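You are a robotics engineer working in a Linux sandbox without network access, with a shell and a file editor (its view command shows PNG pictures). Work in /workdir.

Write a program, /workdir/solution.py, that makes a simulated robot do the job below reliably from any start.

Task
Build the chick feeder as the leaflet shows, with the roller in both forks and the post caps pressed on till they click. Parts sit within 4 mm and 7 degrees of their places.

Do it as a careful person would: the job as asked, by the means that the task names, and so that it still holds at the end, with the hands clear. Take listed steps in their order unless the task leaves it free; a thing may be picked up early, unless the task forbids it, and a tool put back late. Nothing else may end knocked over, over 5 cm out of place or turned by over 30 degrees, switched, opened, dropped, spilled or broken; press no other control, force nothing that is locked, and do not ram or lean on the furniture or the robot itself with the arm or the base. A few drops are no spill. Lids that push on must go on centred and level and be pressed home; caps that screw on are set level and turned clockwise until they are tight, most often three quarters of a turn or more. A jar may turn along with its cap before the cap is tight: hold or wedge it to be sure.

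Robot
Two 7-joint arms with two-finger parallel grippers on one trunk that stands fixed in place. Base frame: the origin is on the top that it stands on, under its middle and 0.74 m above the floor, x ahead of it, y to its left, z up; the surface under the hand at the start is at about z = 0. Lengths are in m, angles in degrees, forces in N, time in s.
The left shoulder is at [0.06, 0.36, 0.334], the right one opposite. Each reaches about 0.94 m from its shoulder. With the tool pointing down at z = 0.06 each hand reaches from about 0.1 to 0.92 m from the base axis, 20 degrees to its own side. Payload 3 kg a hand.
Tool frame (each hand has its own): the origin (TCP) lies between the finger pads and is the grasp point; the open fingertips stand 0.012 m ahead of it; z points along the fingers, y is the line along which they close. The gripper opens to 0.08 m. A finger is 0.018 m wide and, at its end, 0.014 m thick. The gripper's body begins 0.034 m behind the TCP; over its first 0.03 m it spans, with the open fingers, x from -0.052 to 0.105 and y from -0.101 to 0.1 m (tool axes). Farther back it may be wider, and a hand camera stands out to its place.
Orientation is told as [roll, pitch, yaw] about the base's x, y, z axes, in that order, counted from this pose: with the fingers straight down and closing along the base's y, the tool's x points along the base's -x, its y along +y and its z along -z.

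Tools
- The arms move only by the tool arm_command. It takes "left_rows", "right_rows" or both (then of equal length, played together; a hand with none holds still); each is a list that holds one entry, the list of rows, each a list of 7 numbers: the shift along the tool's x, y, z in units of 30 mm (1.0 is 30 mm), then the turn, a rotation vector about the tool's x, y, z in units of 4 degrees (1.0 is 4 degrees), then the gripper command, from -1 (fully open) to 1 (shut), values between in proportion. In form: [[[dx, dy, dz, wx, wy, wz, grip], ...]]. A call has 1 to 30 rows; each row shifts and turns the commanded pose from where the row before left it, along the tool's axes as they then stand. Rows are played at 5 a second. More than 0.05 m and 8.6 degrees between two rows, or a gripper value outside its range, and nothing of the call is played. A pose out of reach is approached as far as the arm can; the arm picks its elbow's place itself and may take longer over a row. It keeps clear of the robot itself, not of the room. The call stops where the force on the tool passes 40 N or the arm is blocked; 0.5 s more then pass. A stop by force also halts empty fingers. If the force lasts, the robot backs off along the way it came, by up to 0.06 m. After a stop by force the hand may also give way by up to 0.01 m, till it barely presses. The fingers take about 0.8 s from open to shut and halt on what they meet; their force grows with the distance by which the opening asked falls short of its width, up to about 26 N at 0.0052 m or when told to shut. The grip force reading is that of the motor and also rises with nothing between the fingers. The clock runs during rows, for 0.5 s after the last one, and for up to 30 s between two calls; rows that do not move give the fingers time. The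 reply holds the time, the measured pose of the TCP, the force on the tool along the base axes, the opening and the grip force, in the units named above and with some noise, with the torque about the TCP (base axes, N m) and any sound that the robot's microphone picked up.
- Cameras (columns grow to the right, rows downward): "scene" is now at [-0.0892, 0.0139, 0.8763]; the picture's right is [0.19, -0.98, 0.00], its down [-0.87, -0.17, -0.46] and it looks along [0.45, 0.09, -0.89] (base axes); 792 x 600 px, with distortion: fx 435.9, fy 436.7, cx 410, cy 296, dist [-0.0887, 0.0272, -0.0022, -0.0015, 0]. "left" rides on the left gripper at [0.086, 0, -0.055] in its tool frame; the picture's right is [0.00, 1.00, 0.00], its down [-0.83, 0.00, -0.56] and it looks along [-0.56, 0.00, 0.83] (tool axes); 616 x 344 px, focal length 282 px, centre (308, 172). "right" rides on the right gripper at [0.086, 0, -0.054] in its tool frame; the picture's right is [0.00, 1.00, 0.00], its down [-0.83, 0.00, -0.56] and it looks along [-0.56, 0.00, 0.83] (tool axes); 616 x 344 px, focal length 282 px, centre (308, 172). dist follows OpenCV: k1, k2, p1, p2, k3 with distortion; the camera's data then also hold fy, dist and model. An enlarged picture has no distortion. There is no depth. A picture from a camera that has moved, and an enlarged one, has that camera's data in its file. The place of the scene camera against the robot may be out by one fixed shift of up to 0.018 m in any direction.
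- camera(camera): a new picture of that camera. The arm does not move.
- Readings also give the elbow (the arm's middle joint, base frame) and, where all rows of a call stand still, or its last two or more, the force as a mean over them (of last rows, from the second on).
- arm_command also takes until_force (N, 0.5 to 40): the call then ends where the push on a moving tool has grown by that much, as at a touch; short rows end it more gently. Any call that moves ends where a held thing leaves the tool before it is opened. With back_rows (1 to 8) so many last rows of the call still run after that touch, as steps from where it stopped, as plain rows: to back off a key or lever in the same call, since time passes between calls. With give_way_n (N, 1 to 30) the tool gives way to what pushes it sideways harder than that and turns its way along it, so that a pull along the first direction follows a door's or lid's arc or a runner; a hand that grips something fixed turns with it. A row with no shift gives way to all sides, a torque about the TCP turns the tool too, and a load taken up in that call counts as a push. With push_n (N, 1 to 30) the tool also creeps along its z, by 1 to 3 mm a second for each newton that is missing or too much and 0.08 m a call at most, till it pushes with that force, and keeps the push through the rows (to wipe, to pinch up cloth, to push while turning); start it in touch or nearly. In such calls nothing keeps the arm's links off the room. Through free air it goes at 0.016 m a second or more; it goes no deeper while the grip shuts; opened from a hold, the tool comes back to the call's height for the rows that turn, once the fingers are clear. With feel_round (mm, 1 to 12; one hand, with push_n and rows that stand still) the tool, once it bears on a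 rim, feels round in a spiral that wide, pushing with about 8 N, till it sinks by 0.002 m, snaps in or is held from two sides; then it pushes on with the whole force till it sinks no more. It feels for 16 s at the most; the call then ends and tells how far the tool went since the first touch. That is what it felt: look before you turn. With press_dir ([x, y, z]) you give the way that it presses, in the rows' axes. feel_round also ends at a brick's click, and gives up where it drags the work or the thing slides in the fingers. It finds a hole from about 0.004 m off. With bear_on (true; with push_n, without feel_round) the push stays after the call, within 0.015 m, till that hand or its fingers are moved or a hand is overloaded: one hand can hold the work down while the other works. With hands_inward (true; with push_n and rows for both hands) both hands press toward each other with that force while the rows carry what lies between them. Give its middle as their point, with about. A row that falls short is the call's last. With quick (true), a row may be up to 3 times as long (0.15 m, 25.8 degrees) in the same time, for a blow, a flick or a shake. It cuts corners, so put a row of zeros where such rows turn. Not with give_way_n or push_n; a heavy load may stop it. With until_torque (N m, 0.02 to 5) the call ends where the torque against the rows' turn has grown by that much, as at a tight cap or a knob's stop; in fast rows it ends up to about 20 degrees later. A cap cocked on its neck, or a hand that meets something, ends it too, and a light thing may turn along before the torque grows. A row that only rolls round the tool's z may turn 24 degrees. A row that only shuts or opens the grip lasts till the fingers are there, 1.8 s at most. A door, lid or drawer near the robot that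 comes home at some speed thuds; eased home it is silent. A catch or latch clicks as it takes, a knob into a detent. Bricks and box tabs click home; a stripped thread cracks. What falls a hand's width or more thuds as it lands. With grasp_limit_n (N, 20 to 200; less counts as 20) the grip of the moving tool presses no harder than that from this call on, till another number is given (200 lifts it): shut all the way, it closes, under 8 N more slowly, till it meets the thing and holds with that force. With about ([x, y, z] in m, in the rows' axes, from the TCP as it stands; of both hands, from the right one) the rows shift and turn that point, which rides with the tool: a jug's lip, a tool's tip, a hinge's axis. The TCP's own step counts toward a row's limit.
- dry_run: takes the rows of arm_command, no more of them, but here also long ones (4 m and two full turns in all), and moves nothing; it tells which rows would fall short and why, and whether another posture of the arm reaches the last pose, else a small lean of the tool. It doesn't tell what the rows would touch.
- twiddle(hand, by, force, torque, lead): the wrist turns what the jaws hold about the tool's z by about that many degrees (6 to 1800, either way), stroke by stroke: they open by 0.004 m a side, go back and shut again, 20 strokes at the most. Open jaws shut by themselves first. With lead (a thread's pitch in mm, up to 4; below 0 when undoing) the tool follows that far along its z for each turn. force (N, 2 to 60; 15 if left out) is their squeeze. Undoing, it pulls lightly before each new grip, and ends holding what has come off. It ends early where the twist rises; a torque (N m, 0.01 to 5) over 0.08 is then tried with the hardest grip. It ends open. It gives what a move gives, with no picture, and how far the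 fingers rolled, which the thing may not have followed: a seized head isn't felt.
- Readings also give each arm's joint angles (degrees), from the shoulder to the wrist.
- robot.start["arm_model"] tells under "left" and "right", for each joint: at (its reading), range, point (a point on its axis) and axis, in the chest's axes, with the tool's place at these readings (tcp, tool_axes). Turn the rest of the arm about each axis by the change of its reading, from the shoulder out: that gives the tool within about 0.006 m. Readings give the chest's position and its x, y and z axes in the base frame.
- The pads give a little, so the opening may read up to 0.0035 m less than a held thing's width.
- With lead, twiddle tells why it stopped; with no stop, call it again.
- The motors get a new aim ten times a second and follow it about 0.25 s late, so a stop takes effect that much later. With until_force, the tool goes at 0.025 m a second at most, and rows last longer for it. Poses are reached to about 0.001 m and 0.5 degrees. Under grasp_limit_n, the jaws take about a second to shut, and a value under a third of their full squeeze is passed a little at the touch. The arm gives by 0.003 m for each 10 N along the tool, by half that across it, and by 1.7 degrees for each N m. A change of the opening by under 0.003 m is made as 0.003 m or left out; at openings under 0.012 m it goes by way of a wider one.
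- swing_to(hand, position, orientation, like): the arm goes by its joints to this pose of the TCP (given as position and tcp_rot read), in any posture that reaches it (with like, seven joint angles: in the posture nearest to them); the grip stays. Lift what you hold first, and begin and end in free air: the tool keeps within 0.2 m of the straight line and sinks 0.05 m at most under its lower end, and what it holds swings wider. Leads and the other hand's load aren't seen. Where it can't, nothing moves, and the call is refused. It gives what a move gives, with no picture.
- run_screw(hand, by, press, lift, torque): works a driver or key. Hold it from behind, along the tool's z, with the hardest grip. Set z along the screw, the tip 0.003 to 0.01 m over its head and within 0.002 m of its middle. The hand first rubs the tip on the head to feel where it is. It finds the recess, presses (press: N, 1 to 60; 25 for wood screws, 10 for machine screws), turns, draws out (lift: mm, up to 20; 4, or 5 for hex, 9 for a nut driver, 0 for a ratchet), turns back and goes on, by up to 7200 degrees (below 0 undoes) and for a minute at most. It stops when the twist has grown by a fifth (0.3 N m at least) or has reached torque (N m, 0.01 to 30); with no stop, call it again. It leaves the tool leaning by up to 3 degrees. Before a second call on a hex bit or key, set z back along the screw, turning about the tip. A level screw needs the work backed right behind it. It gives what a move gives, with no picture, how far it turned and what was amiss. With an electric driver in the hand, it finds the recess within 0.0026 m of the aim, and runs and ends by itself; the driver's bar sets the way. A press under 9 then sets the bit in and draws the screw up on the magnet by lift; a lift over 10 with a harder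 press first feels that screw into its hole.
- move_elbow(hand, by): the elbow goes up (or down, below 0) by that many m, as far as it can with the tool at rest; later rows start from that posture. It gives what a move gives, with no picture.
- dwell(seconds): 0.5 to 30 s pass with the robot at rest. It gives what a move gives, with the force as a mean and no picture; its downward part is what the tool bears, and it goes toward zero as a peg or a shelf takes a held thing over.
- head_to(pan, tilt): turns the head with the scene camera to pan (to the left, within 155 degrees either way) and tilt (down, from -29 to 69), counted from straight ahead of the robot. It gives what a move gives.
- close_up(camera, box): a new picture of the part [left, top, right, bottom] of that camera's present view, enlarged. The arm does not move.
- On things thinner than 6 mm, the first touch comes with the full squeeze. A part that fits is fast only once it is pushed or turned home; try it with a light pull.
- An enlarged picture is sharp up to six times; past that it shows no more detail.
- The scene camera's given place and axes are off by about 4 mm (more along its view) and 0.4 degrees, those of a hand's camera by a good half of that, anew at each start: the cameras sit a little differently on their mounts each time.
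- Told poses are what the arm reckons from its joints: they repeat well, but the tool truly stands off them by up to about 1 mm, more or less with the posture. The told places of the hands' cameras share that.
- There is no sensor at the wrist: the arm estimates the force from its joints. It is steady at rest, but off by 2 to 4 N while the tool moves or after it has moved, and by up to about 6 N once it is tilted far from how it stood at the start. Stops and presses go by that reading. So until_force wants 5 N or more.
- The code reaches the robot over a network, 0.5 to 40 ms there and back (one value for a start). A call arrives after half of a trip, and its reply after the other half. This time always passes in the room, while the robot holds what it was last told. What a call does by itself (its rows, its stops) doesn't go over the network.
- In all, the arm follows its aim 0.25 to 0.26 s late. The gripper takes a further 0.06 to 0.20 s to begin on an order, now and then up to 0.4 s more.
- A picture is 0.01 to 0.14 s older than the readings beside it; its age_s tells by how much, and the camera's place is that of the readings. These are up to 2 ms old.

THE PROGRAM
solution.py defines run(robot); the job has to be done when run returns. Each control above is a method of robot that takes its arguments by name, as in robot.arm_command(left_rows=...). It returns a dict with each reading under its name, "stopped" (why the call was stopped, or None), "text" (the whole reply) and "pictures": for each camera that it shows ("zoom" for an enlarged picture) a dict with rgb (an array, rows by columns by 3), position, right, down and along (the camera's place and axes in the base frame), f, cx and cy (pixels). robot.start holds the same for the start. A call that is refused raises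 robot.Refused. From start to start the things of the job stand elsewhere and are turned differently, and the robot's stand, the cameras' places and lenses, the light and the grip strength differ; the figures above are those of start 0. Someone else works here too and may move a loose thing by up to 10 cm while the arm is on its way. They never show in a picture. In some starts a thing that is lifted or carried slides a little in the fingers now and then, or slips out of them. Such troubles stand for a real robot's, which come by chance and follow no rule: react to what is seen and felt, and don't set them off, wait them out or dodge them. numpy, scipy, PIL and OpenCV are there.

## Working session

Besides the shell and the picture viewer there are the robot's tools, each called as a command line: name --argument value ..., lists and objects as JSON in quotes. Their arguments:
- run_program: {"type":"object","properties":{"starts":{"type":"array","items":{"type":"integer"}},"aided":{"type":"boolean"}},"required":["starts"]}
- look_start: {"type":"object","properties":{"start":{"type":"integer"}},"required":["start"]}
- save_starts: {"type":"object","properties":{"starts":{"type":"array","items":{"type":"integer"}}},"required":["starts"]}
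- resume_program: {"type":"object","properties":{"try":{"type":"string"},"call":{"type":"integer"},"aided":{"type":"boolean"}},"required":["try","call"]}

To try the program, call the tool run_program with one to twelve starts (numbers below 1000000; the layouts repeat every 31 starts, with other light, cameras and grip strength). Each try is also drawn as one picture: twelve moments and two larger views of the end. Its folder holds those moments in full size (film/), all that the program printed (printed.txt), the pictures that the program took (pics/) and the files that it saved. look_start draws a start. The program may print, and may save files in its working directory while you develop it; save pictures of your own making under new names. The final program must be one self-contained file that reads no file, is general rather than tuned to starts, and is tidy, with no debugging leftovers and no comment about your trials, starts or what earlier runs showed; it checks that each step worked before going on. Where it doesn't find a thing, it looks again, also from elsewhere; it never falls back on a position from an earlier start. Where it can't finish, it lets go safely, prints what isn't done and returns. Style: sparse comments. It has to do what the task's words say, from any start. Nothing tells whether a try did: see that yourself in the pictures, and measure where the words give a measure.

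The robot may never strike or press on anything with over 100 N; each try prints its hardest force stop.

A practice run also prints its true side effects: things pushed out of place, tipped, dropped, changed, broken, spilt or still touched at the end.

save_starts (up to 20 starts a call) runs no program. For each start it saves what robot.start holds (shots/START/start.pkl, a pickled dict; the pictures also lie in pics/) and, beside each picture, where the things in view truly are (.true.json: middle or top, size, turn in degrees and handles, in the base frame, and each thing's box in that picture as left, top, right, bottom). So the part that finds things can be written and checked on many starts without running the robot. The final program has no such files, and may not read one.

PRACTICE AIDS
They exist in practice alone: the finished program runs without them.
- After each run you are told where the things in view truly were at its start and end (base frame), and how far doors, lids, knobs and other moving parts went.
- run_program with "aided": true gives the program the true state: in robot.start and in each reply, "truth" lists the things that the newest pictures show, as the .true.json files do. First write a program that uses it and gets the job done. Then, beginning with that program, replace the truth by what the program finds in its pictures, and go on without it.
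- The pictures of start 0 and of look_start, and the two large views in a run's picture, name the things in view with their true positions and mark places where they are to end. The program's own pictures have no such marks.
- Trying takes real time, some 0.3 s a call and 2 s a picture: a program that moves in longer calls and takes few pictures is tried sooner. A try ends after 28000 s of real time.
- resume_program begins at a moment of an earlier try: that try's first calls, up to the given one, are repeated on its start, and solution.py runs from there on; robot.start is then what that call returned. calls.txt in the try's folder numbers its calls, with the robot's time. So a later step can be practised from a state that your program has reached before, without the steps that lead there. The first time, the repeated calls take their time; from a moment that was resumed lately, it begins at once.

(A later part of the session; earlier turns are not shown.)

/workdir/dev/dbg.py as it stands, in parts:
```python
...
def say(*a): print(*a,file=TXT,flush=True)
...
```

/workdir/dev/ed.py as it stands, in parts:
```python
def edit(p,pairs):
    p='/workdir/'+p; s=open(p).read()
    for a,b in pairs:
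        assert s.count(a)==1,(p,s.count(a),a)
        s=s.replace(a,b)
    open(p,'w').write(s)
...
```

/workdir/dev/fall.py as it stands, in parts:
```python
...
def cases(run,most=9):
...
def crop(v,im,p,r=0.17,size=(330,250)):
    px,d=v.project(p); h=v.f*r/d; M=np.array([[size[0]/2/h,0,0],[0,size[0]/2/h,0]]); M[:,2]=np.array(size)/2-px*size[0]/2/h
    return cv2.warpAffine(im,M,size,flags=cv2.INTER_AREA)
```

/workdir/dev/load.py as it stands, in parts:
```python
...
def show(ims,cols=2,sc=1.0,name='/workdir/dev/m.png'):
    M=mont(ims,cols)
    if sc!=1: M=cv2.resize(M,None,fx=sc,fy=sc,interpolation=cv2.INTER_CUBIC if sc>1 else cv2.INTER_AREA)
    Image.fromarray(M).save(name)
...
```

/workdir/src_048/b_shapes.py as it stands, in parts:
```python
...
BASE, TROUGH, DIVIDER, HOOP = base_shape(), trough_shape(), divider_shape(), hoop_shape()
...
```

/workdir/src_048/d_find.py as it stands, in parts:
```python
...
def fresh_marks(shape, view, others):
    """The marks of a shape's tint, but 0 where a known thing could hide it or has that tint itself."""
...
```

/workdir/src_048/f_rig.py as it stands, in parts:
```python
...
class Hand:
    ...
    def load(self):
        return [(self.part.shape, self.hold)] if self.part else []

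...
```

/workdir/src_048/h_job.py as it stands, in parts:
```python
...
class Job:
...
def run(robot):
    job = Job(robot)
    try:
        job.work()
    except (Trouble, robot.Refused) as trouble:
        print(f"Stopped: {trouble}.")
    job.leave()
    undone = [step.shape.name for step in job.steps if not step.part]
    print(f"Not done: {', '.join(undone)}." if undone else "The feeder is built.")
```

```bash
cd /workdir && for s in 149 150 154 155; do echo "=== $s"; grep -n -B9 -A4 -E "enter 1" runs/048_start$s/log.txt | grep -E "PICK|measure|enter|lower|feel|watch" | cut -c1-200; done
```

```text
=== 149
209-  measure pic 145 sup [0.80 0.64 0.64] [70 70 68] dhold [0.06 -0.01 -0.06][-0.08 0.09 0.02] vs seat [2.48 0.78 11.95][-0.58 0.77 -0.66] dbase [0.13 0.27 0.01] err[0.1 0.2 0.8] tilt 1
212-  lower ->8.1 (entry 8) True
218:  enter 1 True -4.0
220-  lower ->1.2 (entry 8) True
=== 150
158-  lower ->20.7 (entry 22) True
159-  #371 t=508 arm_c l {'push_n': 10, 'feel_round': 3} [384.2 185.8 130.1] F [-1.0, -0.8, 7.8] w 0.0034  ['the left tool went since the first touch: [-0.0015, 0.0006, -0.0008]']
160-  enter 0 False -2.3
161-  measure pic 121 sup [0.65 0.67] [66 66 66] dhold [0.35 -0.69 -0.06][-0.47 -0.16 0.02] vs seat [-2.01 -0.19 24.75][-0.26 -0.13 -0.90] dbase [0.64 0.11 0.02] err[-0.1 0.7 -0.0] tilt 2
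162-  watch 1 t=517
163-  measure pic 123 sup [0.70 0.80 0.60] [66 68 67] dhold [1.89 0.44 0.27][0.29 -0.89 0.08] vs seat [1.88 0.10 25.91][0.03 -1.03 -0.04] dbase [-0.07 -0.04 0.01] err[0.9 0.7 0.1] tilt 2
165-  lower ->20.7 (entry 22) True
166-  #386 t=540 arm_c l {'push_n': 10, 'feel_round': 3} [387.8 183.9 109.9] F [-0.6, 0.1, 1.3] w 0.0034 stopped in row 5 (left hand): it sank and bears again, or is held from two sides; the commanded
167:  enter 1 True -22.3
169-  lower ->-0.3 (entry 22) True
170-  measure pic 126 sup [0.67 0.85] [70 70 70] dhold [0.08 4.14 -0.01][2.60 -0.05 0.05] vs seat [2.11 1.79 -0.34][2.54 -0.09 0.74] dbase [0.03 -0.08 0.01] err[2.1 1.2 -0.1] tilt 2
258-  enter 0 False -1.7
259-  measure pic 177 sup [0.83 0.00] [83 83 83] dhold [0.04 0.06 -0.01][-0.02 0.02 0.00] vs seat [-0.47 -1.34 9.55][0.07 -0.12 0.30] dbase [-0.04 -0.01 -0.00] err[-1.0 1.6 -1.2] tilt 1
260-  watch 1 t=748
261-  measure pic 179 sup [0.77 0.00 0.77] [52 77 77] dhold [-0.03 -1.97 1.43][-0.00 -0.01 0.12] vs seat [-0.41 -2.50 12.98][0.07 -0.09 -0.06] dbase [-0.00 0.10 0.00] err[-1.0 -0.3 0.3] tilt 2
264-  lower ->2.7 (entry 8) False
265:  enter 1 True -5.3
267-  lower ->1.5 (entry 8) False
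=== 154
74-  enter 0 True -6.1
76-  lower ->4.2 (entry 37) True
77-  measure pic 61 sup [0.59 0.00] [59 59 59] dhold [-0.01 -0.06 -0.01][0.01 0.00 -0.10] vs seat [0.04 -0.58 4.13][0.06 0.15 -0.05] dbase [0.25 -0.33 0.03] err[0.8 -0.4 3.6] tilt 0
78-  measure pic 63 sup [0.59 0.00] [59 59 59] dhold [-0.00 -0.00 -0.00][0.08 0.00 -0.14] vs seat [-0.27 -0.56 43.48][0.10 0.15 -0.33] dbase [-0.19 0.09 -0.04] err[0.2 -0.0 2.9] tilt 0
79-  watch 1 t=313
80-  measure pic 65 sup [0.67 0.00 0.48] [43 57 57 57 53 56 38 38] dhold [0.12 -0.03 -2.53][-0.03 -0.51 -0.01] vs seat [-0.21 0.28 38.59][0.07 -0.37 0.26] dbase [-0.05 -0.07 0.02] err[0.0 -0.2 1.1] ti
82-  lower ->30.5 (entry 37) False
83:  enter 1 True -6.5
85-  lower ->1.4 (entry 37) True
86-  measure pic 68 sup [0.59 0.00] [59 59 59] dhold [-0.01 -0.04 -0.02][-0.07 -0.02 -0.04] vs seat [0.26 -0.57 1.60][0.01 0.13 0.28] dbase [0.14 0.31 -0.14] err[0.9 0.1 0.8] tilt 0
171-  lower ->15.1 (entry 22) True
172-  measure pic 123 sup [0.59 0.00] [59 59 59] dhold [-0.01 -1.45 -0.01][-1.01 0.01 0.23] vs seat [-2.97 0.05 15.10][-0.75 -0.43 -0.25] dbase [0.52 0.20 -0.04] err[-0.1 1.3 -4.3] tilt 4
173-  measure pic 125 sup [0.57 0.79] [59 59 59] dhold [-0.26 1.22 -0.04][0.71 0.13 0.07] vs seat [-3.92 -0.20 27.47][-0.04 -0.20 -0.20] dbase [0.04 -0.34 0.08] err[-0.9 1.1 -4.8] tilt 3
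175-  watch 1 t=514
176-  measure pic 127 sup [0.61 0.20 0.64] [54 62 63] dhold [3.80 -0.42 2.45][-0.35 -2.82 0.17] vs seat [4.02 -0.97 28.72][-0.38 -3.02 -0.04] dbase [0.09 0.15 0.00] err[0.8 0.8 -2.6] tilt 3
179-  lower ->15.3 (entry 22) False
180:  enter 1 True -6.7
182-  lower ->-1.4 (entry 22) False
183-  measure pic 130 sup [0.62 0.00] [62 62 62] dhold [0.01 0.44 -0.02][0.29 -0.01 0.16] vs seat [-0.40 1.57 -1.18][0.47 -0.14 0.21] dbase [-0.30 0.29 -0.20] err[0.5 1.9 -2.7] tilt 1
=== 155
37-  enter 0 True -6.0
39-  lower ->4.3 (entry 37) True
40-  measure pic 42 sup [0.63 0.00] [63 63 63] dhold [-0.00 0.02 -0.01][0.03 0.00 -0.01] vs seat [-0.34 -0.54 4.33][-0.10 0.12 0.05] dbase [-0.13 0.07 0.10] err[-0.8 -0.1 3.6] tilt 0
41-  measure pic 44 sup [0.72 0.00] [72 72 72] dhold [-0.13 0.16 -0.06][0.10 0.06 -0.06] vs seat [-0.78 -0.40 41.89][-0.01 0.21 -0.08] dbase [-0.05 0.14 -0.03] err[-1.3 0.0 3.3] tilt 0
42-  watch 1 t=165
43-  measure pic 46 sup [0.66 0.00 0.57] [52 61 63] dhold [1.25 -0.05 -2.71][-0.05 -0.40 -0.01] vs seat [1.47 -0.68 38.96][-0.02 -0.22 -0.02] dbase [-0.02 -0.03 -0.08] err[-0.2 -0.2 0.3] tilt 0
45-  lower ->30.9 (entry 37) False
46:  enter 1 True -6.1
48-  lower ->1.7 (entry 37) True
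49-  measure pic 49 sup [0.59 0.00] [59 59 59] dhold [-0.02 -0.04 -0.04][0.00 -0.01 0.07] vs seat [0.31 -0.43 1.46][-0.04 -0.23 0.19] dbase [0.25 -0.23 0.27] err[0.4 -0.1 1.0] tilt 0
```

```bash
cd /workdir && for r in 020 021 022 023 024 025 026 027 029 032 033 034 038 044 046 048; do for d in runs/${r}_*/; do [ -f $d/log.txt ] || continue; x=$(grep -E "!! Dropped" $d/log.txt | sed 's/.*Dropped the //; s/ slipped.*//' | tr '\n' ' '); [ -n "$x" ] && echo "$(basename $d) $x built=$(grep -c BUILT $d/log.txt) $(grep -m1 'held thing left' $d/log.txt | cut -c1-60)"; done; done; ls runs | sed 's/_.*//' | uniq -c | tr '\n' ' '
```

```text
027_start3 roller  built=13   #405 t=463 arm_c r {} [169.3 181.7 51.2] F [1.5, -1.9, -0.
027_start7 post  built=13   #302 t=340 arm_c l {} [376.0 530.1 172.0] F [-0.3, -0.7, 0
032_start25 post  built=13   #368 t=462 arm_c l {} [374.2 504.3 222.3] F [0.5, -0.6, -1
033_start82 post  built=13   #409 t=520 arm_c r {} [375.1 404.4 167.1] F [2.2, 0.5, -1.
034_start70 trough  built=13   #79 t=141 swing r {} [276.0 86.5 129.8] F [-0.9, -1.3, 0.6
034_start75 post  built=13   #313 t=439 arm_c l {} [374.6 105.4 165.8] F [2.3, -1.2, -0
034_start78 trough  built=0   #48 t=124 swing l {} [319.7 -64.9 149.0] F [-1.9, 0.8, 1.6
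038_start100 cap  built=13   #444 t=514 arm_c l {} [198.2 -212.9 102.1] F [-0.8, -0.2, 
038_start101 hoop  built=7   #156 t=216 swing r {} [392.3 -24.2 174.8] F [0.8, 0.4, 0.1
038_start110 post  built=13   #332 t=400 arm_c r {} [373.9 306.0 165.8] F [-1.1, 0.6, -1
044_start121 divider  built=13   #178 t=273 swing l {} [151.9 -122.1 146.1] F [1.5, 0.4, 0.
044_start125 trough  built=13   #44 t=74 arm_c r {} [184.1 154.2 109.5] F [0.6, -0.6, -1.5
044_start132 roller divider divider  built=13   #47 t=72 arm_c l {} [508.4 314.7 98.6] F [-0.4, 1.0, 0.8] 
046_start140 divider  built=2   #160 t=312 swing l {} [230.0 -349.8 143.8] F [-1.1, -2.0, 
046_start141 hoop  built=13   #222 t=312 arm_c l {} [414.9 -295.8 126.4] F [-0.4, 0.7, 2
048_start153 trough  built=13   #45 t=89 swing r {} [385.7 90.1 153.6] F [2.5, 0.6, 0.4] w
048_start154 trough  built=13   #76 t=154 arm_c l {} [158.3 -102.9 98.7] F [-0.4, -3.3, -1
      1 002       1 004       1 005       1 006       1 007       1 008       1 009       1 010       1 011       1 012       1 013      12 014       1 015       1 016       1 017       1 018       1 019       1 020       1 021       1 022       1 023      10 024       1 025       1 026      10 027       1 028      10 029       1 030       1 031      10 032      10 033      12 034       8 035       6 036       6 037      12 038       4 039       2 040       6 041       6 042       6 043      12 044       6 045      12 046       6 047      12 048 
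```

```bash
cd /workdir && sed -n 80,200p dev/dbg.py | cut -c1-260; cat dev/ed.py
```

```text
wrap(Job,'review',lambda j:tag('review'),lambda j,r:say('  REVIEWED t=%.0f pic %d'%(j.rig.robot.t,len(LOG)),[(p.shape.name,f3(p.T[:3,3],n=0)) for p in j.room.parts if not p.built and p.shape is not HOOP],'missing',[s.name for s in GRASPS if j.missing(s)]))
_ff=find_fallen
_tu=tumbled
def tumbled(shape,views,*a):
    T,s=_tu(shape,views,*a); say('  tumbled',len(views),'%.2f'%s,fT(T),true_of(shape,T)); return T,s
wrap(Job,'hand_over',lambda j,g,pl:(tag('over '+pl.part.shape.name),say('#%d t=%.0f OVER'%(j.rig.robot.n,j.rig.robot.t),plan_text(pl))),lambda j,r,g,pl:say('  handed over',f3([pl.hand.width]),'hold vs nominal',fd(inverse(pl.grasp.shut),pl.hand.hold)))
wrap(Planner,'relay',lambda *a:STATE.update(cpu=time.process_time()),lambda p,r,*a:say('  relay',r and '%.1f'%r.cost,'cpu %.1f'%(time.process_time()-STATE['cpu'])))
def find_fallen(shape,views,*a):
    t=time.process_time(); f=_ff(shape,views,*a); f and say('  fallen',shape.name,'pic',len(LOG)-1,'views',len(views),'%.2f'%f.support,f3(f.supports,1,2),fT(f.T),true_of(shape,f.T),'cpu %.1f'%(time.process_time()-t)); return f
wrap(Job,'retrieve',lambda j,p,v:(tag('retrieve '+p.shape.name),j.missing(p.shape) and say('  RETRIEVE',p.shape.name,'pic',len(LOG),fT(p.T),p.rest)))
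_init=Trouble.__init__
def _ti(self,*a): _init(self,*a); say('  !!',type(self).__name__,*a)
Trouble.__init__=_ti
_Jinit=Job.__init__
def _ji(self,robot): STATE['job']=self; _Jinit(self,robot)
Job.__init__=_ji
_run=run
def run(robot):
    spy=Spy(robot); t=time.time()
    if 'RESUMES' in globals():
        spy.start=dict(robot.start,**robot.dwell(seconds=0.5)); spy.start['pictures']={n:dict(position=(0,0,0)) for n in HANDS}
        STATE['resume']=R=min(RESUMES,key=lambda R:abs(R['t']-spy.start['time_s'])/300+sum(np.linalg.norm(a[:3,3]-spy.start[n+'_position']) for n,(a,g) in zip(HANDS,R['hands']))*10); R['n']+=1
    try: _run(spy)
    except Exception: say(traceback.format_exc()); print(traceback.format_exc()[-70:])
    finally:
        pickle.dump(LOG,open('log.pkl','wb')); say('END t=%.0f calls %d real %.0f cpu %.0f'%(spy.t,spy.n,time.time()-t,time.process_time()))
wrap(Planner,'rescue',lambda *a:STATE.update(cpu=time.process_time()),lambda p,r,*a:say('  rescue',r and '%.1f'%r.cost,r and fT(r.seat),'cpu %.1f'%(time.process_time()-STATE['cpu'])))
def edit(p,pairs):
    p='/workdir/'+p; s=open(p).read()
    for a,b in pairs:
        assert s.count(a)==1,(p,s.count(a),a)
        s=s.replace(a,b)
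    open(p,'w').write(s)
def between(p,a,b,new):
    p='/workdir/'+p; s=open(p).read(); i=s.index(a); j=s.index(b,i) if b else len(s)
    open(p,'w').write(s[:i]+new+s[j:])
```

```bash
cd /workdir && grep -l Traceback runs/*/log.txt | while read f; do echo "$f $(grep -A40 Traceback $f | grep -E '^[A-Za-z.]*(Error|Exception|Iteration)' | head -1 | cut -c1-120)"; done; grep -h "REFUSED" runs/0[34]*/log.txt | grep -v swing_to | cut -c1-200 | head
```

```text
runs/015_start0/log.txt KeyError: 'left_position'
runs/016_start0/log.txt 
runs/017_start0/log.txt 
runs/018_start0/log.txt 
runs/019_start0/log.txt 
runs/020_start0/log.txt KeyError: 'left'
runs/024_start10/log.txt 
runs/024_start3/log.txt 
runs/024_start4/log.txt 
runs/024_start5/log.txt 
runs/024_start6/log.txt 
runs/024_start7/log.txt 
runs/024_start8/log.txt 
runs/024_start9/log.txt 
runs/025_start10/log.txt SystemError: one step done
runs/026_start5/log.txt SystemError: one step done
runs/027_start13/log.txt 
runs/037_start9/log.txt StopIteration
runs/039_start103/log.txt TypeError: can't multiply sequence by non-int of type 'numpy.bool'
runs/042_start113/log.txt 
runs/042_start114/log.txt 
runs/042_start115/log.txt 
runs/042_start118/log.txt 
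runs/042_start119/log.txt 
runs/042_start120/log.txt 
```

```bash
cd /workdir/dev && python3 - <<'E'
from ed import *
edit('src/h_job.py',[("""    except (Trouble, robot.Refused) as trouble:
        print(f"Stopped: {trouble}.")""","""    except Exception as trouble:  # whatever it was, the hands are emptied and cleared
        print(f"Stopped: {trouble}.")""")])
open('/workdir/dev/dbg.py','a').write('''
_work=Job.work
def _w(self):
    try: _work(self)
    except Trouble: raise
    except Exception: say(traceback.format_exc()); raise
Job.work=_w
''')
E
cd .. && dev/build.sh dev/dbg.py
```

```text
(no output)
```

run_program --starts '[78,101,140,141]' --aided true

```text
start 78: the program ran to its end; ended at 629 s after 502 calls; force stops 0; side effects: none; picture: runs/049_start78/film.png
truly, at the start (base frame, m): feed trough middle [0.168, -0.089, 0.02], turned 76.0 degrees; wire hoop middle [0.365, -0.299, 0.052], turned -90.0 degrees; wire hoop middle [0.365, -0.343, 0.052], turned -90.0 degrees; wire hoop middle [0.365, -0.387, 0.052], turned -90.0 degrees; wire hoop middle [0.365, -0.431, 0.052], turned -90.0 degrees; wire hoop middle [0.365, -0.475, 0.052], turned -90.0 degrees; trough divider middle [0.23, -0.3, 0.033], turned -90.0 degrees; forked post middle [0.325, 0.33, 0.076], turned -90.0 degrees; trough divider middle [0.23, -0.35, 0.033], turned -90.0 degrees; forked post middle [0.325, 0.255, 0.076], turned -90.0 degrees; guard roller middle [0.086, 0.143, 0.013], turned -27.0 degrees; post cap middle [0.184, -0.254, 0.009], turned 155.0 degrees; leaflet middle [0.604, -0.128, 0.133], turned -99.0 degrees; feeder base middle [0.335, -0.06, 0.019], turned -90.0 degrees
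truly, at the end (base frame, m): feed trough middle [0.335, -0.06, 0.051], turned 90.0 degrees; wire hoop middle [0.335, -0.156, 0.064], turned -90.0 degrees; wire hoop middle [0.335, -0.108, 0.064], turned -90.0 degrees; wire hoop middle [0.336, 0.036, 0.064], turned -90.0 degrees; wire hoop middle [0.335, -0.061, 0.064], turned 90.0 degrees; wire hoop middle [0.335, -0.011, 0.064], turned -90.0 degrees; trough divider middle [0.335, -0.085, 0.063], turned -90.0 degrees; forked post middle [0.335, 0.084, 0.087], turned -90.0 degrees; trough divider middle [0.336, -0.037, 0.063], turned -90.0 degrees; forked post middle [0.335, -0.203, 0.087], turned -90.0 degrees; guard roller middle [0.335, -0.061, 0.136], turned -90.0 degrees; post cap middle [0.335, -0.203, 0.16], turned 179.0 degrees; post cap middle [0.335, 0.084, 0.16], turned 90.0 degrees
The feeder is built.

start 101: the program ran to its end; ended at 653 s after 525 calls; force stops 0; side effects: none; picture: runs/049_start101/film.png
truly, at the start (base frame, m): feed trough middle [0.187, 0.125, 0.02], turned -119.0 degrees; wire hoop middle [0.415, -0.15, 0.052], turned -90.0 degrees; wire hoop middle [0.415, -0.194, 0.052], turned -90.0 degrees; wire hoop middle [0.415, -0.238, 0.052], turned -90.0 degrees; wire hoop middle [0.415, -0.282, 0.052], turned -90.0 degrees; wire hoop middle [0.415, -0.326, 0.052], turned -90.0 degrees; trough divider middle [0.28, -0.15, 0.033], turned -90.0 degrees; forked post middle [0.375, 0.48, 0.076], turned -90.0 degrees; trough divider middle [0.28, -0.2, 0.033], turned -90.0 degrees; forked post middle [0.375, 0.405, 0.076], turned -90.0 degrees; guard roller middle [0.525, 0.197, 0.013], turned -82.0 degrees; post cap middle [0.62, -0.265, 0.009],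 turned 53.0 degrees; post cap middle [0.263, -0.417, 0.009], turned 110.0 degrees; leaflet middle [0.676, 0.087, 0.133], turned -90.0 degrees; feeder base middle [0.385, 0.09, 0.019], turned -90.0 degrees
truly, at the end (base frame, m): feed trough middle [0.385, 0.091, 0.051], turned 90.0 degrees; wire hoop middle [0.385, -0.006, 0.064], turned -90.0 degrees; wire hoop middle [0.386, 0.04, 0.064], turned -90.0 degrees; wire hoop middle [0.385, 0.09, 0.064], turned -90.0 degrees; wire hoop middle [0.385, 0.138, 0.064], turned -90.0 degrees; wire hoop middle [0.385, 0.186, 0.064], turned -90.0 degrees; trough divider middle [0.385, 0.067, 0.063], turned -90.0 degrees; forked post middle [0.385, -0.053, 0.087], turned 90.0 degrees; trough divider middle [0.385, 0.114, 0.063], turned -90.0 degrees; forked post middle [0.385, 0.233, 0.087], turned -90.0 degrees; guard roller middle [0.385, 0.089, 0.136], turned -90.0 degrees; post cap middle [0.385, -0.053, 0.16], turned 90.0 degrees; post cap middle [0.385, 0.234, 0.16], turned -180.0 degrees
The feeder is built.

start 140: the program ran to its end; ended at 2042 s after 960 calls; force stops 0; side effects: none; picture: runs/049_start140/film.png
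truly, at the start (base frame, m): feed trough middle [0.168, -0.089, 0.02], turned 76.0 degrees; wire hoop middle [0.365, -0.299, 0.052], turned -90.0 degrees; wire hoop middle [0.365, -0.343, 0.052], turned -90.0 degrees; wire hoop middle [0.365, -0.387, 0.052], turned -90.0 degrees; wire hoop middle [0.365, -0.431, 0.052], turned -90.0 degrees; wire hoop middle [0.365, -0.475, 0.052], turned -90.0 degrees; trough divider middle [0.23, -0.3, 0.033], turned -90.0 degrees; forked post middle [0.325, 0.33, 0.076], turned -90.0 degrees; trough divider middle [0.23, -0.35, 0.033], turned -90.0 degrees; forked post middle [0.325, 0.255, 0.076], turned -90.0 degrees; guard roller middle [0.086, 0.143, 0.013], turned -27.0 degrees; post cap middle [0.184, -0.254, 0.009], turned 155.0 degrees; leaflet middle [0.604, -0.128, 0.133], turned -99.0 degrees; feeder base middle [0.335, -0.06, 0.019], turned -90.0 degrees
truly, at the end (base frame, m): feed trough middle [0.335, -0.059, 0.051], turned 90.0 degrees; wire hoop middle [0.336, -0.156, 0.064], turned -90.0 degrees; wire hoop middle [0.335, -0.106, 0.064], turned -90.0 degrees; wire hoop middle [0.361, -0.111, 0.071], turned -48.0 degrees; wire hoop middle [0.335, -0.058, 0.064], turned -90.0 degrees; wire hoop middle [0.336, -0.01, 0.064], turned -90.0 degrees; trough divider middle [0.335, -0.083, 0.063], turned -90.0 degrees; forked post middle [0.325, 0.33, 0.076], turned -90.0 degrees; trough divider middle [0.335, -0.035, 0.063], turned -90.0 degrees; forked post middle [0.325, 0.255, 0.076], turned -90.0 degrees; guard roller middle [0.086, 0.143, 0.013], turned -27.0 degrees; post cap middle [0.15, -0.16, 0.009], turned 155.0 degrees; post cap middle [0.252, -0.495, 0.009], turned -96.0 degrees
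Stopped: no hoop was found that can be taken.
Not done: hoop, post, post, roller, cap, cap.

start 141: the program ran to its end; ended at 721 s after 569 calls; force stops 0; side effects: none; picture: runs/049_start141/film.png
truly, at the start (base frame, m): feed trough middle [0.138, 0.053, 0.02], turned -107.0 degrees; wire hoop middle [0.415, -0.249, 0.052], turned -90.0 degrees; wire hoop middle [0.415, -0.293, 0.052], turned -90.0 degrees; wire hoop middle [0.415, -0.337, 0.052], turned -90.0 degrees; wire hoop middle [0.415, -0.381, 0.052], turned -90.0 degrees; wire hoop middle [0.415, -0.425, 0.052], turned -90.0 degrees; trough divider middle [0.28, -0.25, 0.033], turned -90.0 degrees; forked post middle [0.375, 0.38, 0.076], turned -90.0 degrees; trough divider middle [0.28, -0.3, 0.033], turned -90.0 degrees; forked post middle [0.375, 0.305, 0.076], turned -90.0 degrees; guard roller middle [0.504, 0.026, 0.013], turned -98.0 degrees; post cap middle [0.304, -0.406, 0.009], turned 64.0 degrees; post cap middle [0.119, -0.195, 0.009], turned -3.0 degrees; leaflet middle [0.666, -0.072, 0.133], turned -88.0 degrees; feeder base middle [0.385, -0.01, 0.019], turned -90.0 degrees
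truly, at the end (base frame, m): feed trough middle [0.385, -0.01, 0.051], turned -90.0 degrees; wire hoop middle [0.385, -0.105, 0.064], turned -90.0 degrees; wire hoop middle [0.385, -0.058, 0.064], turned -90.0 degrees; wire hoop middle [0.385, -0.01, 0.064], turned -90.0 degrees; wire hoop middle [0.385, 0.086, 0.064], turned -90.0 degrees; wire hoop middle [0.386, 0.038, 0.064], turned -90.0 degrees; trough divider middle [0.384, -0.034, 0.063], turned -90.0 degrees; forked post middle [0.385, 0.133, 0.087], turned -90.0 degrees; trough divider middle [0.384, 0.014, 0.063], turned -90.0 degrees; forked post middle [0.385, -0.153, 0.087], turned -90.0 degrees; guard roller middle [0.385, -0.011, 0.136], turned 90.0 degrees; post cap middle [0.385, 0.133, 0.16], turned 1.0 degrees; post cap middle [0.385, -0.153, 0.16], turned 0.0 degrees
The feeder is built.
```

```bash
cd /workdir && grep -nE "!!|PICK|BUILT|RETRIEVE|fallen|relay|rescue|REVIEWED|OVER|held thing|thud" runs/049_start140/log.txt | cut -c1-190 | sed -n 1,70p
```

```text
4:#39 t=75 PICK trough left cost 1.5 tool [0.0 0.0 26.0][0.0 -0.0 180.0] part [168.6 -88.8 0.0][0.0 0.0 76.4]
19:  BUILT trough 0.76 [-0.39 -0.55 -0.63][-0.11 0.03 0.11] err[0.3 -1.0 -0.5] tilt 0
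21:#69 t=119 PICK cap left cost 9.4 tool [-0.0 -13.0 16.9][0.0 -15.0 90.0] part [184.7 -254.4 0.0][0.0 0.0 155.2]
29:#89 t=150 PICK divider left cost 2.8 tool [0.0 0.0 52.0][0.0 -0.0 -90.0] part [230.2 -299.2 4.0][0.0 0.0 -90.0]
45:  BUILT divider 0.56 [0.64 -0.01 0.07][-0.23 0.35 -0.36] err[1.4 -0.2 -0.1] tilt 0
46:#124 t=188 PICK divider left cost 10.4 tool [0.0 0.0 54.9][-0.0 30.0 90.0] part [230.7 -349.1 4.0][0.0 0.0 -90.1]
64:  BUILT divider 0.79 [-0.11 -0.21 -0.30][0.08 -0.04 0.19] err[0.2 -0.6 -0.5] tilt 0
65:#163 t=231 PICK hoop left cost 0.4 tool [0.0 0.0 93.7][0.0 -0.0 -90.0] part [365.7 -296.0 3.7][0.0 -3.2 90.1]
81:  BUILT hoop 0.66 [-0.57 0.74 -1.08][0.46 0.12 0.39] err[0.2 -0.1 -0.8] tilt 0
82:#192 t=261 PICK hoop left cost 0.5 tool [0.0 0.0 93.7][0.0 -0.0 -90.0] part [366.1 -340.5 3.7][-0.0 -2.8 90.3]
98:  BUILT hoop 0.67 [0.10 0.04 -0.22][2.90 -0.36 -0.28] err[-0.5 -0.6 0.0] tilt 3
99:#222 t=293 PICK hoop right cost 1.5 tool [0.0 0.0 95.6][0.0 15.0 -90.0] part [365.9 -427.9 3.7][0.0 -3.3 90.1]
115:  BUILT hoop 0.70 [-0.90 -0.29 -0.65][0.06 0.34 -0.09] err[-0.6 0.6 -0.4] tilt 0
116:#255 t=330 PICK hoop right cost 1.7 tool [0.0 0.0 95.6][0.0 15.0 -90.0] part [366.1 -384.3 3.7][-0.0 -3.0 90.2]
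123:  #274 t=350 swing r {} [381.7 -104.7 240.3] F [1.1, 0.4, 0.9] w 0.0 stopped (right hand): the held thing left the tool; the commanded pose is now the measured one ['posture off 10: [28.
124:  !! Dropped the hoop slipped out of the fingers
125:  RETRIEVE hoop pic 97 [365.2 -384.1 3.6][-0.1 -3.3 90.3] None
129:  fallen hoop pic 99 views 4 0.36 [0.42 0.45 0.30 0.30] [383.0 -115.1 39.3][-0.4 39.8 158.9] err[0.3 6.7 -1.8] tilt 48 cpu 1.5
131:  fallen hoop pic 100 views 5 0.36 [0.40 0.39 0.33 0.34 0.39] [375.8 -113.6 32.7][4.2 35.0 166.8] err[-4.1 7.0 -6.1] tilt 48 cpu 1.9
133:  fallen hoop pic 101 views 6 0.60 [0.66 0.56 0.59 0.63 0.60 0.59] [378.4 -136.4 45.2][21.1 43.9 161.1] err[0.6 1.0 -0.5] tilt 48 cpu 2.5
134:  REVIEWED t=387 pic 102 [('post', '[324 331 3]'), ('post', '[325 256 3]'), ('roller', '[85 142 15]'), ('cap', '[150 -161 0]'), ('cap', '[252 -493 0]')] missing []
135:  relay None cpu 3.7
137:  rescue 4.3 [510.0 160.0 -2.5][0.0 -0.0 -117.4] cpu 2.8
138:#294 t=387 PICK hoop left cost 4.3 tool [-9.6 14.2 102.1][-45.8 0.0 90.0] part [378.4 -136.4 45.2][21.1 43.9 161.1]
143:  !! Moved the hoop has been moved
144:  RETRIEVE hoop pic 113 [379.3 -137.0 45.8][20.3 44.4 160.5] None
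148:  fallen hoop pic 115 views 4 0.43 [0.65 0.46 0.38 0.32] [357.4 -107.7 19.4][-23.1 2.8 90.3] err[3.6 0.4 -0.4] tilt 3 cpu 1.4
151:  fallen hoop pic 116 views 5 0.41 [0.55 0.48 0.33 0.33 0.40] [358.5 -107.6 19.7][-25.7 2.6 90.1] err[2.7 0.3 -1.1] tilt 3 cpu 1.8
153:  fallen hoop pic 117 views 6 0.43 [0.64 0.48 0.35 0.31 0.41 0.45] [356.6 -107.9 18.9][-22.7 2.8 90.1] err[3.1 0.2 -0.9] tilt 3 cpu 1.8
155:  fallen hoop pic 118 views 7 0.38 [0.56 0.48 0.33 0.33 0.38 0.38 0.29] [358.1 -107.4 19.7][-25.3 2.5 90.1] err[2.6 0.4 -0.9] tilt 3 cpu 2.4
157:  fallen hoop pic 119 views 8 0.37 [0.57 0.45 0.34 0.33 0.37 0.39 0.30 0.30] [357.4 -107.0 19.6][-24.8 2.2 90.1] err[2.3 0.6 -0.8] tilt 3 cpu 1.7
158:  REVIEWED t=544 pic 128 [('post', '[324 331 3]'), ('post', '[325 256 3]'), ('roller', '[85 142 15]'), ('cap', '[150 -161 0]'), ('cap', '[252 -493 0]')] missing ['hoop']
159:#360 t=544 PICK hoop right cost 2.0 tool [0.0 0.0 93.7][0.0 -0.0 90.0] part [366.4 -472.1 3.7][0.0 3.2 -89.9]
175:  BUILT hoop 0.68 [0.29 -0.21 0.20][-2.77 -1.10 0.28] err[-1.7 0.8 0.3] tilt 3
176:  !! Trouble no hoop was found that can be taken
177:  RETRIEVE hoop pic 146 [379.3 -137.0 45.8][20.3 44.4 160.5] None
182:  fallen hoop pic 148 views 4 0.44 [0.61 0.56 0.40 0.27] [357.9 -110.0 12.8][-25.5 3.5 89.5] err[2.3 -1.2 -8.0] tilt 3 cpu 1.1
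185:  fallen hoop pic 149 views 5 0.34 [0.44 0.37 0.27 0.34 0.31] [360.6 -108.4 22.4][-34.6 2.9 89.7] err[-1.6 -0.2 -2.1] tilt 3 cpu 1.9
187:  fallen hoop pic 150 views 6 0.36 [0.52 0.36 0.29 0.29 0.28 0.42] [363.2 -102.4 23.7][-36.4 -0.5 91.2] err[-0.2 2.6 -1.7] tilt 3 cpu 2.2
189:  fallen hoop pic 151 views 7 0.32 [0.53 0.19 0.24 0.38 0.20 0.28 0.38] [288.2 -59.6 29.9][-47.7 -3.7 -90.7] err[-11.3 -0.0 -1.9] tilt 3 cpu 2.8
191:  fallen hoop pic 152 views 8 0.32 [0.55 0.19 0.24 0.37 0.20 0.28 0.37 0.31] [288.0 -59.7 29.9][-47.8 -3.8 -90.7] err[-11.4 -0.1 -1.9] tilt 3 cpu 3.1
192:  REVIEWED t=711 pic 161 [('post', '[324 331 3]'), ('post', '[325 256 3]'), ('roller', '[85 142 15]'), ('cap', '[150 -161 0]'), ('cap', '[252 -493 0]')] missing ['hoop']
193:  !! Trouble no hoop was found that can be taken
194:  RETRIEVE hoop pic 168 [379.3 -137.0 45.8][20.3 44.4 160.5] None
200:  fallen hoop pic 170 views 4 0.45 [0.63 0.56 0.34 0.33] [357.3 -105.7 19.9][-23.0 1.6 90.9] err[3.6 1.2 0.0] tilt 3 cpu 0.9
203:  fallen hoop pic 171 views 5 0.43 [0.61 0.58 0.34 0.32 0.40] [357.8 -105.3 19.1][-24.1 1.2 90.8] err[3.1 1.3 -1.1] tilt 3 cpu 1.7
205:  fallen hoop pic 172 views 6 0.43 [0.62 0.58 0.34 0.33 0.36 0.41] [357.8 -105.3 18.8][-24.7 1.1 90.7] err[2.8 1.3 -1.6] tilt 3 cpu 2.1
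207:  fallen hoop pic 173 views 7 0.39 [0.58 0.58 0.28 0.31 0.37 0.42 0.26] [354.7 -105.9 17.5][-21.6 1.5 90.7] err[2.1 1.1 -1.8] tilt 3 cpu 2.5
209:  fallen hoop pic 174 views 8 0.40 [0.63 0.57 0.33 0.33 0.38 0.41 0.27 0.35] [357.4 -105.2 18.7][-24.2 1.1 90.8] err[2.7 1.3 -1.6] tilt 3 cpu 2.5
210:  REVIEWED t=843 pic 183 [('post', '[324 331 3]'), ('post', '[325 256 3]'), ('roller', '[85 142 15]'), ('cap', '[150 -161 0]'), ('cap', '[252 -493 0]')] missing ['hoop']
211:  !! Trouble no hoop was found that can be taken
212:  RETRIEVE hoop pic 190 [379.3 -137.0 45.8][20.3 44.4 160.5] None
217:  fallen hoop pic 192 views 4 0.45 [0.64 0.52 0.37 0.36] [356.5 -108.3 20.0][22.4 -3.1 -89.8] err[3.2 0.0 0.3] tilt 3 cpu 1.3
220:  fallen hoop pic 193 views 5 0.44 [0.63 0.49 0.36 0.34 0.44] [356.4 -107.5 19.8][22.4 -2.6 -89.6] err[3.1 0.4 0.1] tilt 3 cpu 1.8
222:  fallen hoop pic 194 views 6 0.44 [0.65 0.53 0.33 0.30 0.45 0.44] [356.2 -107.6 18.9][22.1 -2.6 -89.8] err[3.1 0.3 -0.7] tilt 3 cpu 2.2
224:  fallen hoop pic 195 views 7 0.41 [0.59 0.51 0.32 0.33 0.42 0.45 0.29] [354.7 -106.5 18.5][21.1 -1.9 -89.5] err[2.4 0.8 -0.7] tilt 3 cpu 2.5
226:  fallen hoop pic 196 views 8 0.40 [0.65 0.54 0.33 0.31 0.45 0.43 0.29 0.36] [356.7 -108.2 19.1][22.4 -2.9 -89.9] err[3.4 0.0 -0.6] tilt 3 cpu 2.8
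228:  REVIEWED t=975 pic 205 [('post', '[324 331 3]'), ('post', '[325 256 3]'), ('roller', '[85 142 15]'), ('cap', '[150 -161 0]'), ('cap', '[252 -493 0]')] missing ['hoop']
229:  !! Trouble no hoop was found that can be taken
230:  RETRIEVE hoop pic 212 [379.3 -137.0 45.8][20.3 44.4 160.5] None
235:  fallen hoop pic 214 views 4 0.42 [0.63 0.52 0.31 0.32] [357.6 -105.8 20.2][23.1 -1.7 -89.0] err[3.7 1.2 0.3] tilt 3 cpu 1.5
238:  fallen hoop pic 215 views 5 0.41 [0.64 0.52 0.25 0.31 0.40] [358.1 -105.7 18.5][24.7 -1.4 -89.3] err[3.0 1.1 -1.9] tilt 3 cpu 1.1
240:  fallen hoop pic 216 views 6 0.41 [0.63 0.53 0.26 0.31 0.41 0.42] [357.7 -105.8 18.4][24.5 -1.3 -89.4] err[2.8 1.0 -1.9] tilt 3 cpu 1.5
242:  fallen hoop pic 217 views 7 0.37 [0.52 0.52 0.30 0.29 0.36 0.45 0.24] [352.0 -105.2 16.4][18.2 -0.9 -89.3] err[2.0 1.4 -2.0] tilt 3 cpu 2.6
244:  fallen hoop pic 218 views 8 0.39 [0.53 0.45 0.32 0.37 0.37 0.41 0.31 0.34] [348.6 -107.4 17.0][14.3 -2.4 -89.6] err[1.7 0.5 -0.5] tilt 3 cpu 2.9
245:  REVIEWED t=1108 pic 227 [('post', '[324 331 3]'), ('post', '[325 256 3]'), ('roller', '[85 142 15]'), ('cap', '[150 -161 0]'), ('cap', '[252 -493 0]')] missing ['hoop']
246:  !! Trouble no hoop was found that can be taken
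247:  RETRIEVE hoop pic 234 [379.3 -137.0 45.8][20.3 44.4 160.5] None
252:  fallen hoop pic 236 views 4 0.42 [0.54 0.51 0.33 0.34] [355.1 -106.4 19.3][21.2 -2.0 -89.2] err[2.7 0.9 0.1] tilt 3 cpu 1.5
255:  fallen hoop pic 237 views 5 0.42 [0.59 0.48 0.36 0.33 0.41] [355.8 -106.2 19.3][22.0 -1.8 -89.1] err[2.8 1.0 -0.3] tilt 3 cpu 1.8
```

```bash
cd /workdir && ls runs/049_start140/film | head -20; python3 -c "
from PIL import Image
im=Image.open('runs/049_start140/film.png'); print(im.size)"
```

```text
00_0s.png
01_56s.png
02_152s.png
03_233s.png
04_444s.png
05_655s.png
06_849s.png
07_1039s.png
08_1319s.png
09_1596s.png
10_1908s.png
11_2042s.png
(1280, 1000)
```

```bash
cd /workdir && sed -n 138,144p runs/049_start140/log.txt | cut -c1-220; cat dev/lg.py | head -30; cat dev/t66.py; cd dev && python3 - <<'E'
import pickle
L=pickle.load(open('../runs/049_start140/log.pkl','rb'))
for i in range(99,114):
    e=L[i]; print(i,e['cam'],e['tag'],[(x['centre'],x['tilt'],x.get('yaw')) for x in e['truth'] or [] if x['name']=='wire hoop' and x['tilt']>10])
E
```

```text
#294 t=387 PICK hoop left cost 4.3 tool [-9.6 14.2 102.1][-45.8 0.0 90.0] part [378.4 -136.4 45.2][21.1 43.9 161.1]
  sight pic 102 0.32 0.60 [0.24 -0.34 0.03][-0.22 -0.14 -0.10] err[0.8 0.8 -0.7] tilt 48
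  sight pic 103 0.50 0.54 [0.43 -0.37 0.29][0.32 -0.40 -0.33] err[1.2 0.4 -0.4] tilt 48
  sight pic 104 0.62 0.54 [0.25 0.06 0.32][0.26 -0.15 0.37] err[1.2 0.2 -0.0] tilt 48
  #305 t=412 arm_c l {'until_force': 7} [327.0 -95.6 125.0] F [-1.5, 0.1, 2.8] w 0.0226  
  !! Moved the hoop has been moved
  RETRIEVE hoop pic 113 [379.3 -137.0 45.8][20.3 44.4 160.5] None
from truth import *
import sys
SH={s.name:s for s in (BASE,TROUGH,DIVIDER,HOOP,POST,ROLLER,CAP)}
_arms=None
def logof(run):
    d=sorted(glob.glob(f'/workdir/runs/{run}/log.pkl'))[-1]; return pickle.load(open(d,'rb'))
def viewof(e):
    global _arms
    if _arms is None:
        st=start(0); chest=pose(st["chest position"], np.array(st["chest axes"]).T); _arms={n:Arm(st['arm_model'][n],chest) for n in HANDS}
    p=dict(e,rgb=cv2.imdecode(e['jpg'],1)); cam=e['cam']; B=[(MAST,np.eye(4))]+[(FOOT,shift(0.06,y)) for y in(-.36,.36)]
    for n,(T,w,q,_,_) in e['hands'].items():
        B+=hand_at(T,w,boom=cam!=n)
        if cam!=n: B+=[(KNUCKLE,shift(*b)) for b in _arms[n].place(q[None])[1][0]]
    return View(p,cam,e['mend'][cam],B,e['balance'].get(cam,1.0))
def things_of(e):
    P=[(SH[n],T) for n,T,b,h in e['parts'] or [] if not h]+([(BASE,e['base'])] if e['base'] is not None else [])
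    H=[(SH[n],T@hold) for T,w,q,n,hold in e['hands'].values() if n]
    return P,H
if __name__=='__main__':
    L=logof(sys.argv[1]); ims=[]; over=sys.argv[2][-1]=='o'
    for k in sys.argv[4:]:
        e=L[int(k)]; v=viewof(e); im=v.rgb.copy(); P,H=things_of(e)
        if over:
            for sh,T in P+H: im=draw(v,sh,T,[x for x in P+H if x[1] is not T],im,(255,255,0) if any(T is t for _,t in H) else (255,0,255))
        if im.shape[0]>400: im=cv2.resize(im,None,fx=400/im.shape[0],fy=400/im.shape[0],interpolation=cv2.INTER_AREA)
        cv2.putText(im,k+' '+e['tag'],(5,20),0,0.6,(255,255,0),1); ims.append(im)
    show(ims,int(sys.argv[2].rstrip('o')),float(sys.argv[3]))
from fall import *
import warnings; warnings.simplefilter('ignore')
ims=[]
for a in sys.argv[1:]:
    run,i=a.split(':'); i=int(i); L=logof(run); j=job_at(run,i,L); v=viewof(L[i]); e=L[i]
    c=[p for p in j.room.parts if p.held] or sorted((p for p in j.room.parts if not p.built and p.shape.name in e["tag"]),key=lambda p:np.linalg.norm(p.middle-v.eye-0.15*v.T[:3,2])); p=c[0]
    f=Fit(p.shape,p.T,tumbled_doubt(p.shape,p.T,3.0),[v],j.room.things(p)); print(a,e['tag'],'%.2f'%f.support,'%.0f'%f.extent,'tinge %.2f'%tinge(p.shape,f.T,v,v.marks(LOOKS[p.shape].tint)),np.round(offset(p.T,f.T)/([MM]*3+[DEG]*3),1))
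    ims.append(draw(v,p.shape,p.T))
show(ims,2,0.8)
99 right retrieve hoop [([0.354, -0.111, 0.078], 48, -19.0)]
100 right retrieve hoop [([0.354, -0.111, 0.078], 48, -19.0)]
101 right retrieve hoop [([0.354, -0.111, 0.078], 48, -19.0)]
102 left pick hoop [([0.354, -0.111, 0.078], 48, -19.0)]
103 left pick hoop [([0.354, -0.111, 0.078], 48, -19.0)]
104 left pick hoop [([0.354, -0.111, 0.078], 48, -19.0)]
105 left pick hoop [([0.353, -0.111, 0.074], 31, -51.0)]
106 scene review [([0.361, -0.111, 0.071], 27, -48.0)]
107 scene review [([0.361, -0.111, 0.071], 27, -48.0)]
108 scene review [([0.361, -0.111, 0.071], 27, -48.0)]
109 scene review [([0.361, -0.111, 0.071], 27, -48.0)]
110 scene review [([0.361, -0.111, 0.071], 27, -48.0)]
111 scene review [([0.361, -0.111, 0.071], 27, -48.0)]
112 scene review [([0.361, -0.111, 0.071], 27, -48.0)]
113 left retrieve hoop [([0.361, -0.111, 0.071], 27, -48.0)]
```

```bash
cd /workdir/dev && python3 lg.py 049_start140 3 0.62 104 105 113 114 115 116 && python3 -c "
from PIL import Image
print(Image.open('m.png').size)"
```

```text
(1146, 427)
```

View /workdir/dev/m.png

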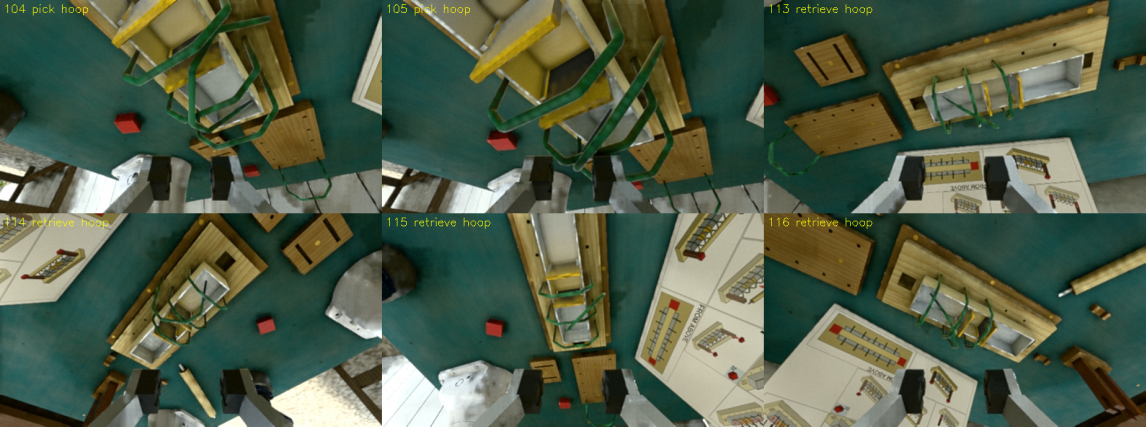

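```bash
cd /workdir/dev && cat t52.py; cat fall.py | head -40; cat off.py
```

```text
from fall import *
import time
for run in sys.argv[1:]:
    for c in cases(run,int(os.environ.get('MOST',9))):
        shape,views,others,j=c['shape'],c['views'],c['others'],c['job']; t=time.time()
        if os.environ.get('SH') and shape.name not in os.environ['SH']: continue
        sc=[(c['last'],0)]
        for k in range(2,len(views)+1): sc.append(tumbled(shape,views[:k],c['places'],others,sc[-1][0]))
        sc.pop(0)
        f=find_fallen(shape,views,[c['last'],*rolled_over(shape,sc[-1][0])],others)
        if not f: print(run,shape.name,'None'); continue
        print(run,shape.name,['%.2f %.0f'%(s,np.linalg.norm(carry(T,shape.middle)-c['truth']['centre'])*1000) for T,s in sc],'%.2f'%f.support,np.round(f.supports,2),err(c,f.T),'%.1fs'%(time.time()-t))
        if os.environ.get('NOPLAN'): continue
        part=Part(shape,f.T,None); j.room.parts.append(part); step=next(s for s in j.steps if s.shape is shape and not s.part); t=time.time()
        for h in j.rig.hands: h.T,h.q=h.park; h.part=None
        def show_(pl): return '%s %.1f %s'%(pl.hand.name,pl.cost,fmt(pl.grasp.T@POINTING_DOWN))
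        pl=j.planner.plan(part,j.seats(step),step.hover) or j.planner.relay(part,j.seats(step),step.hover)
        print('    ',pl and show_(pl),pl and pl.then and show_(pl.then),'%.1fs'%(time.time()-t))
from off import *
NAMES={'trough':'feed trough','hoop':'wire hoop','divider':'trough divider','post':'forked post','roller':'guard roller','cap':'post cap'}
def pT(s):
    a=[float(x) for x in re.findall(r'-?\d+\.\d+',s)]; return shift(*np.array(a[:3])/1000)@spin(*a[3:6])
def cases(run,most=9):
    d=sorted(glob.glob(f'/workdir/runs/{run}/log.pkl'))[-1][:-7]; L=logof(run); out=[]; txt=open(d+'log.txt').read().split('\n'); fresh=False
    for i,l in enumerate(txt):
        if 'Dropped' in l or 'Moved' in l: fresh=True
        m=re.match(r'  RETRIEVE (\w+) pic (\d+) (\[.*\]) ',l)
        if not m or not fresh or len(out)>=most: continue
        fresh=False; sh=SH[m[1]]; k=int(m[2]); j=job_at(run,k,L)
        v=viewof(L[k-7]); v.sharpen([viewof(e) for e in L[k-6:k]],2.5); j.anchor(v); v.blockers+=[t for t in j.room.fixed if t[0] is LEAFLET]
        views=[v]
        while k<len(L) and L[k]['tag'].startswith('retrieve') and L[k]['cam']!='scene' and len(views)<4: views.append(viewof(L[k])); k+=1
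        tr=[x for e in L[int(m[2])-7:k] for x in e['truth'] or [] if x['name']==NAMES[m[1]]]; last=pT(m[3])
        known=[carry(T,s.middle) for s,T in j.room.things() if s is sh]
        tr=[x for x in tr if all(np.linalg.norm(x['centre']-c)>0.01 for c in known)]
        places=grid(np.arange(0,900,10),np.arange(-900,900,10),np.arange(10,130,10)); places=places[j.room.on_table(places)]
        out.append(dict(run=run,shape=sh,views=views,others=j.room.things(),last=last,truth=tr[-1] if tr else None,places=places,job=j))
    return out
def err(c,T):
    x=c['truth']; return 'none' if x is None else 'err %s tilt %.0f/%s'%(np.round((carry(T,c['shape'].middle)-x['centre'])*1000,1),np.arccos(np.clip(T[2,2],-1,1))/DEG,x['tilt'])
def crop(v,im,p,r=0.17,size=(330,250)):
    px,d=v.project(p); h=v.f*r/d; M=np.array([[size[0]/2/h,0,0],[0,size[0]/2/h,0]]); M[:,2]=np.array(size)/2-px*size[0]/2/h
    return cv2.warpAffine(im,M,size,flags=cv2.INTER_AREA)
from lg import *
import re
class FakeRobot:
    Refused=Exception
    def __init__(s,st): s.start=st
ALL={s.name:s for s in (BASE,TROUGH,DIVIDER,HOOP,POST,ROLLER,CAP,LEAFLET,STAND)}; ALL.update({'rack '+k.name:v for k,v in RACKS.items()})
def job_at(run,pic,L=None):
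    """the job as it stood at that logged picture"""
    L=L or logof(run); e=L[pic]; d=sorted(glob.glob(f'/workdir/runs/{run}/log.pkl'))[-1][:-7]
    calls=sorted(int(re.findall(r'state_(\d+)',f)[0]) for f in glob.glob(d+'state_*.pkl')); c=max([x for x in calls if x<=e['call']] or calls[:1])
    st=pickle.load(open(d+'state_%d.pkl'%c,'rb'))
    j=Job(FakeRobot(start(0))); rig=j.rig; j.room=r=Room(rig.trunk,st['low'],st['high']); j.planner=Planner(rig,r); r.base=e['base']; r.fixed=[(ALL[n] if isinstance(n,str) else Shape('fixture',n),T) for n,T in st['fixed']]
    for n,T,b,h in e['parts']:
        p=Part(ALL[n],T,None); p.rest=None if b else LOOKS[p.shape].rest[2,3]; p.built,p.held=b,h; r.parts.append(p)
        if b: min((s for s in j.steps if s.shape is p.shape),key=lambda s:apart(r.base@s.place,T)[0]).part=p
    for h in rig.hands:
        h.T,h.width,h.q,n,h.hold=e['hands'][h.name]; h.aim=h.T
        h.part=next((p for p in r.parts if p.held and p.shape.name==n),None)
    vars(rig.mounts).update(st['mounts']); rig.balance=st['balance']
    return j
```

```bash
cd /workdir/dev && cat > t90.py <<'E'
from fall import *
import warnings; warnings.simplefilter('ignore')
c=cases('049_start140')[1]; ims=[]
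for v in c['views']:
    m=fresh_marks(HOOP,v,c['others']); im=v.rgb.copy()
    col=np.zeros_like(im); col[m>0.3]=(255,0,255); col[np.abs(m)<=0.3]=(80,80,80)
    p=np.array(c['truth']['centre']); ims+= [crop(v,im,p,0.1,(280,210)),crop(v,col,p,0.1,(280,210))]
show(ims[::2]+ims[1::2],4,1.0)
print([(fmt(T)) for s,T in c['others'] if s is HOOP])
E
python3 t90.py
```

```text
['[ 334.76 -154.22   14.83] [ 0.09 -0.63 90.56]', '[ 335.3  -106.92   15.84] [-0.38 -3.07 89.9 ]', '[334.16 -59.25  15.55] [ 0.31 -0.23 90.07]', '[ 366.4  -472.11    3.7 ] [  0.     3.2  -89.91]']
```

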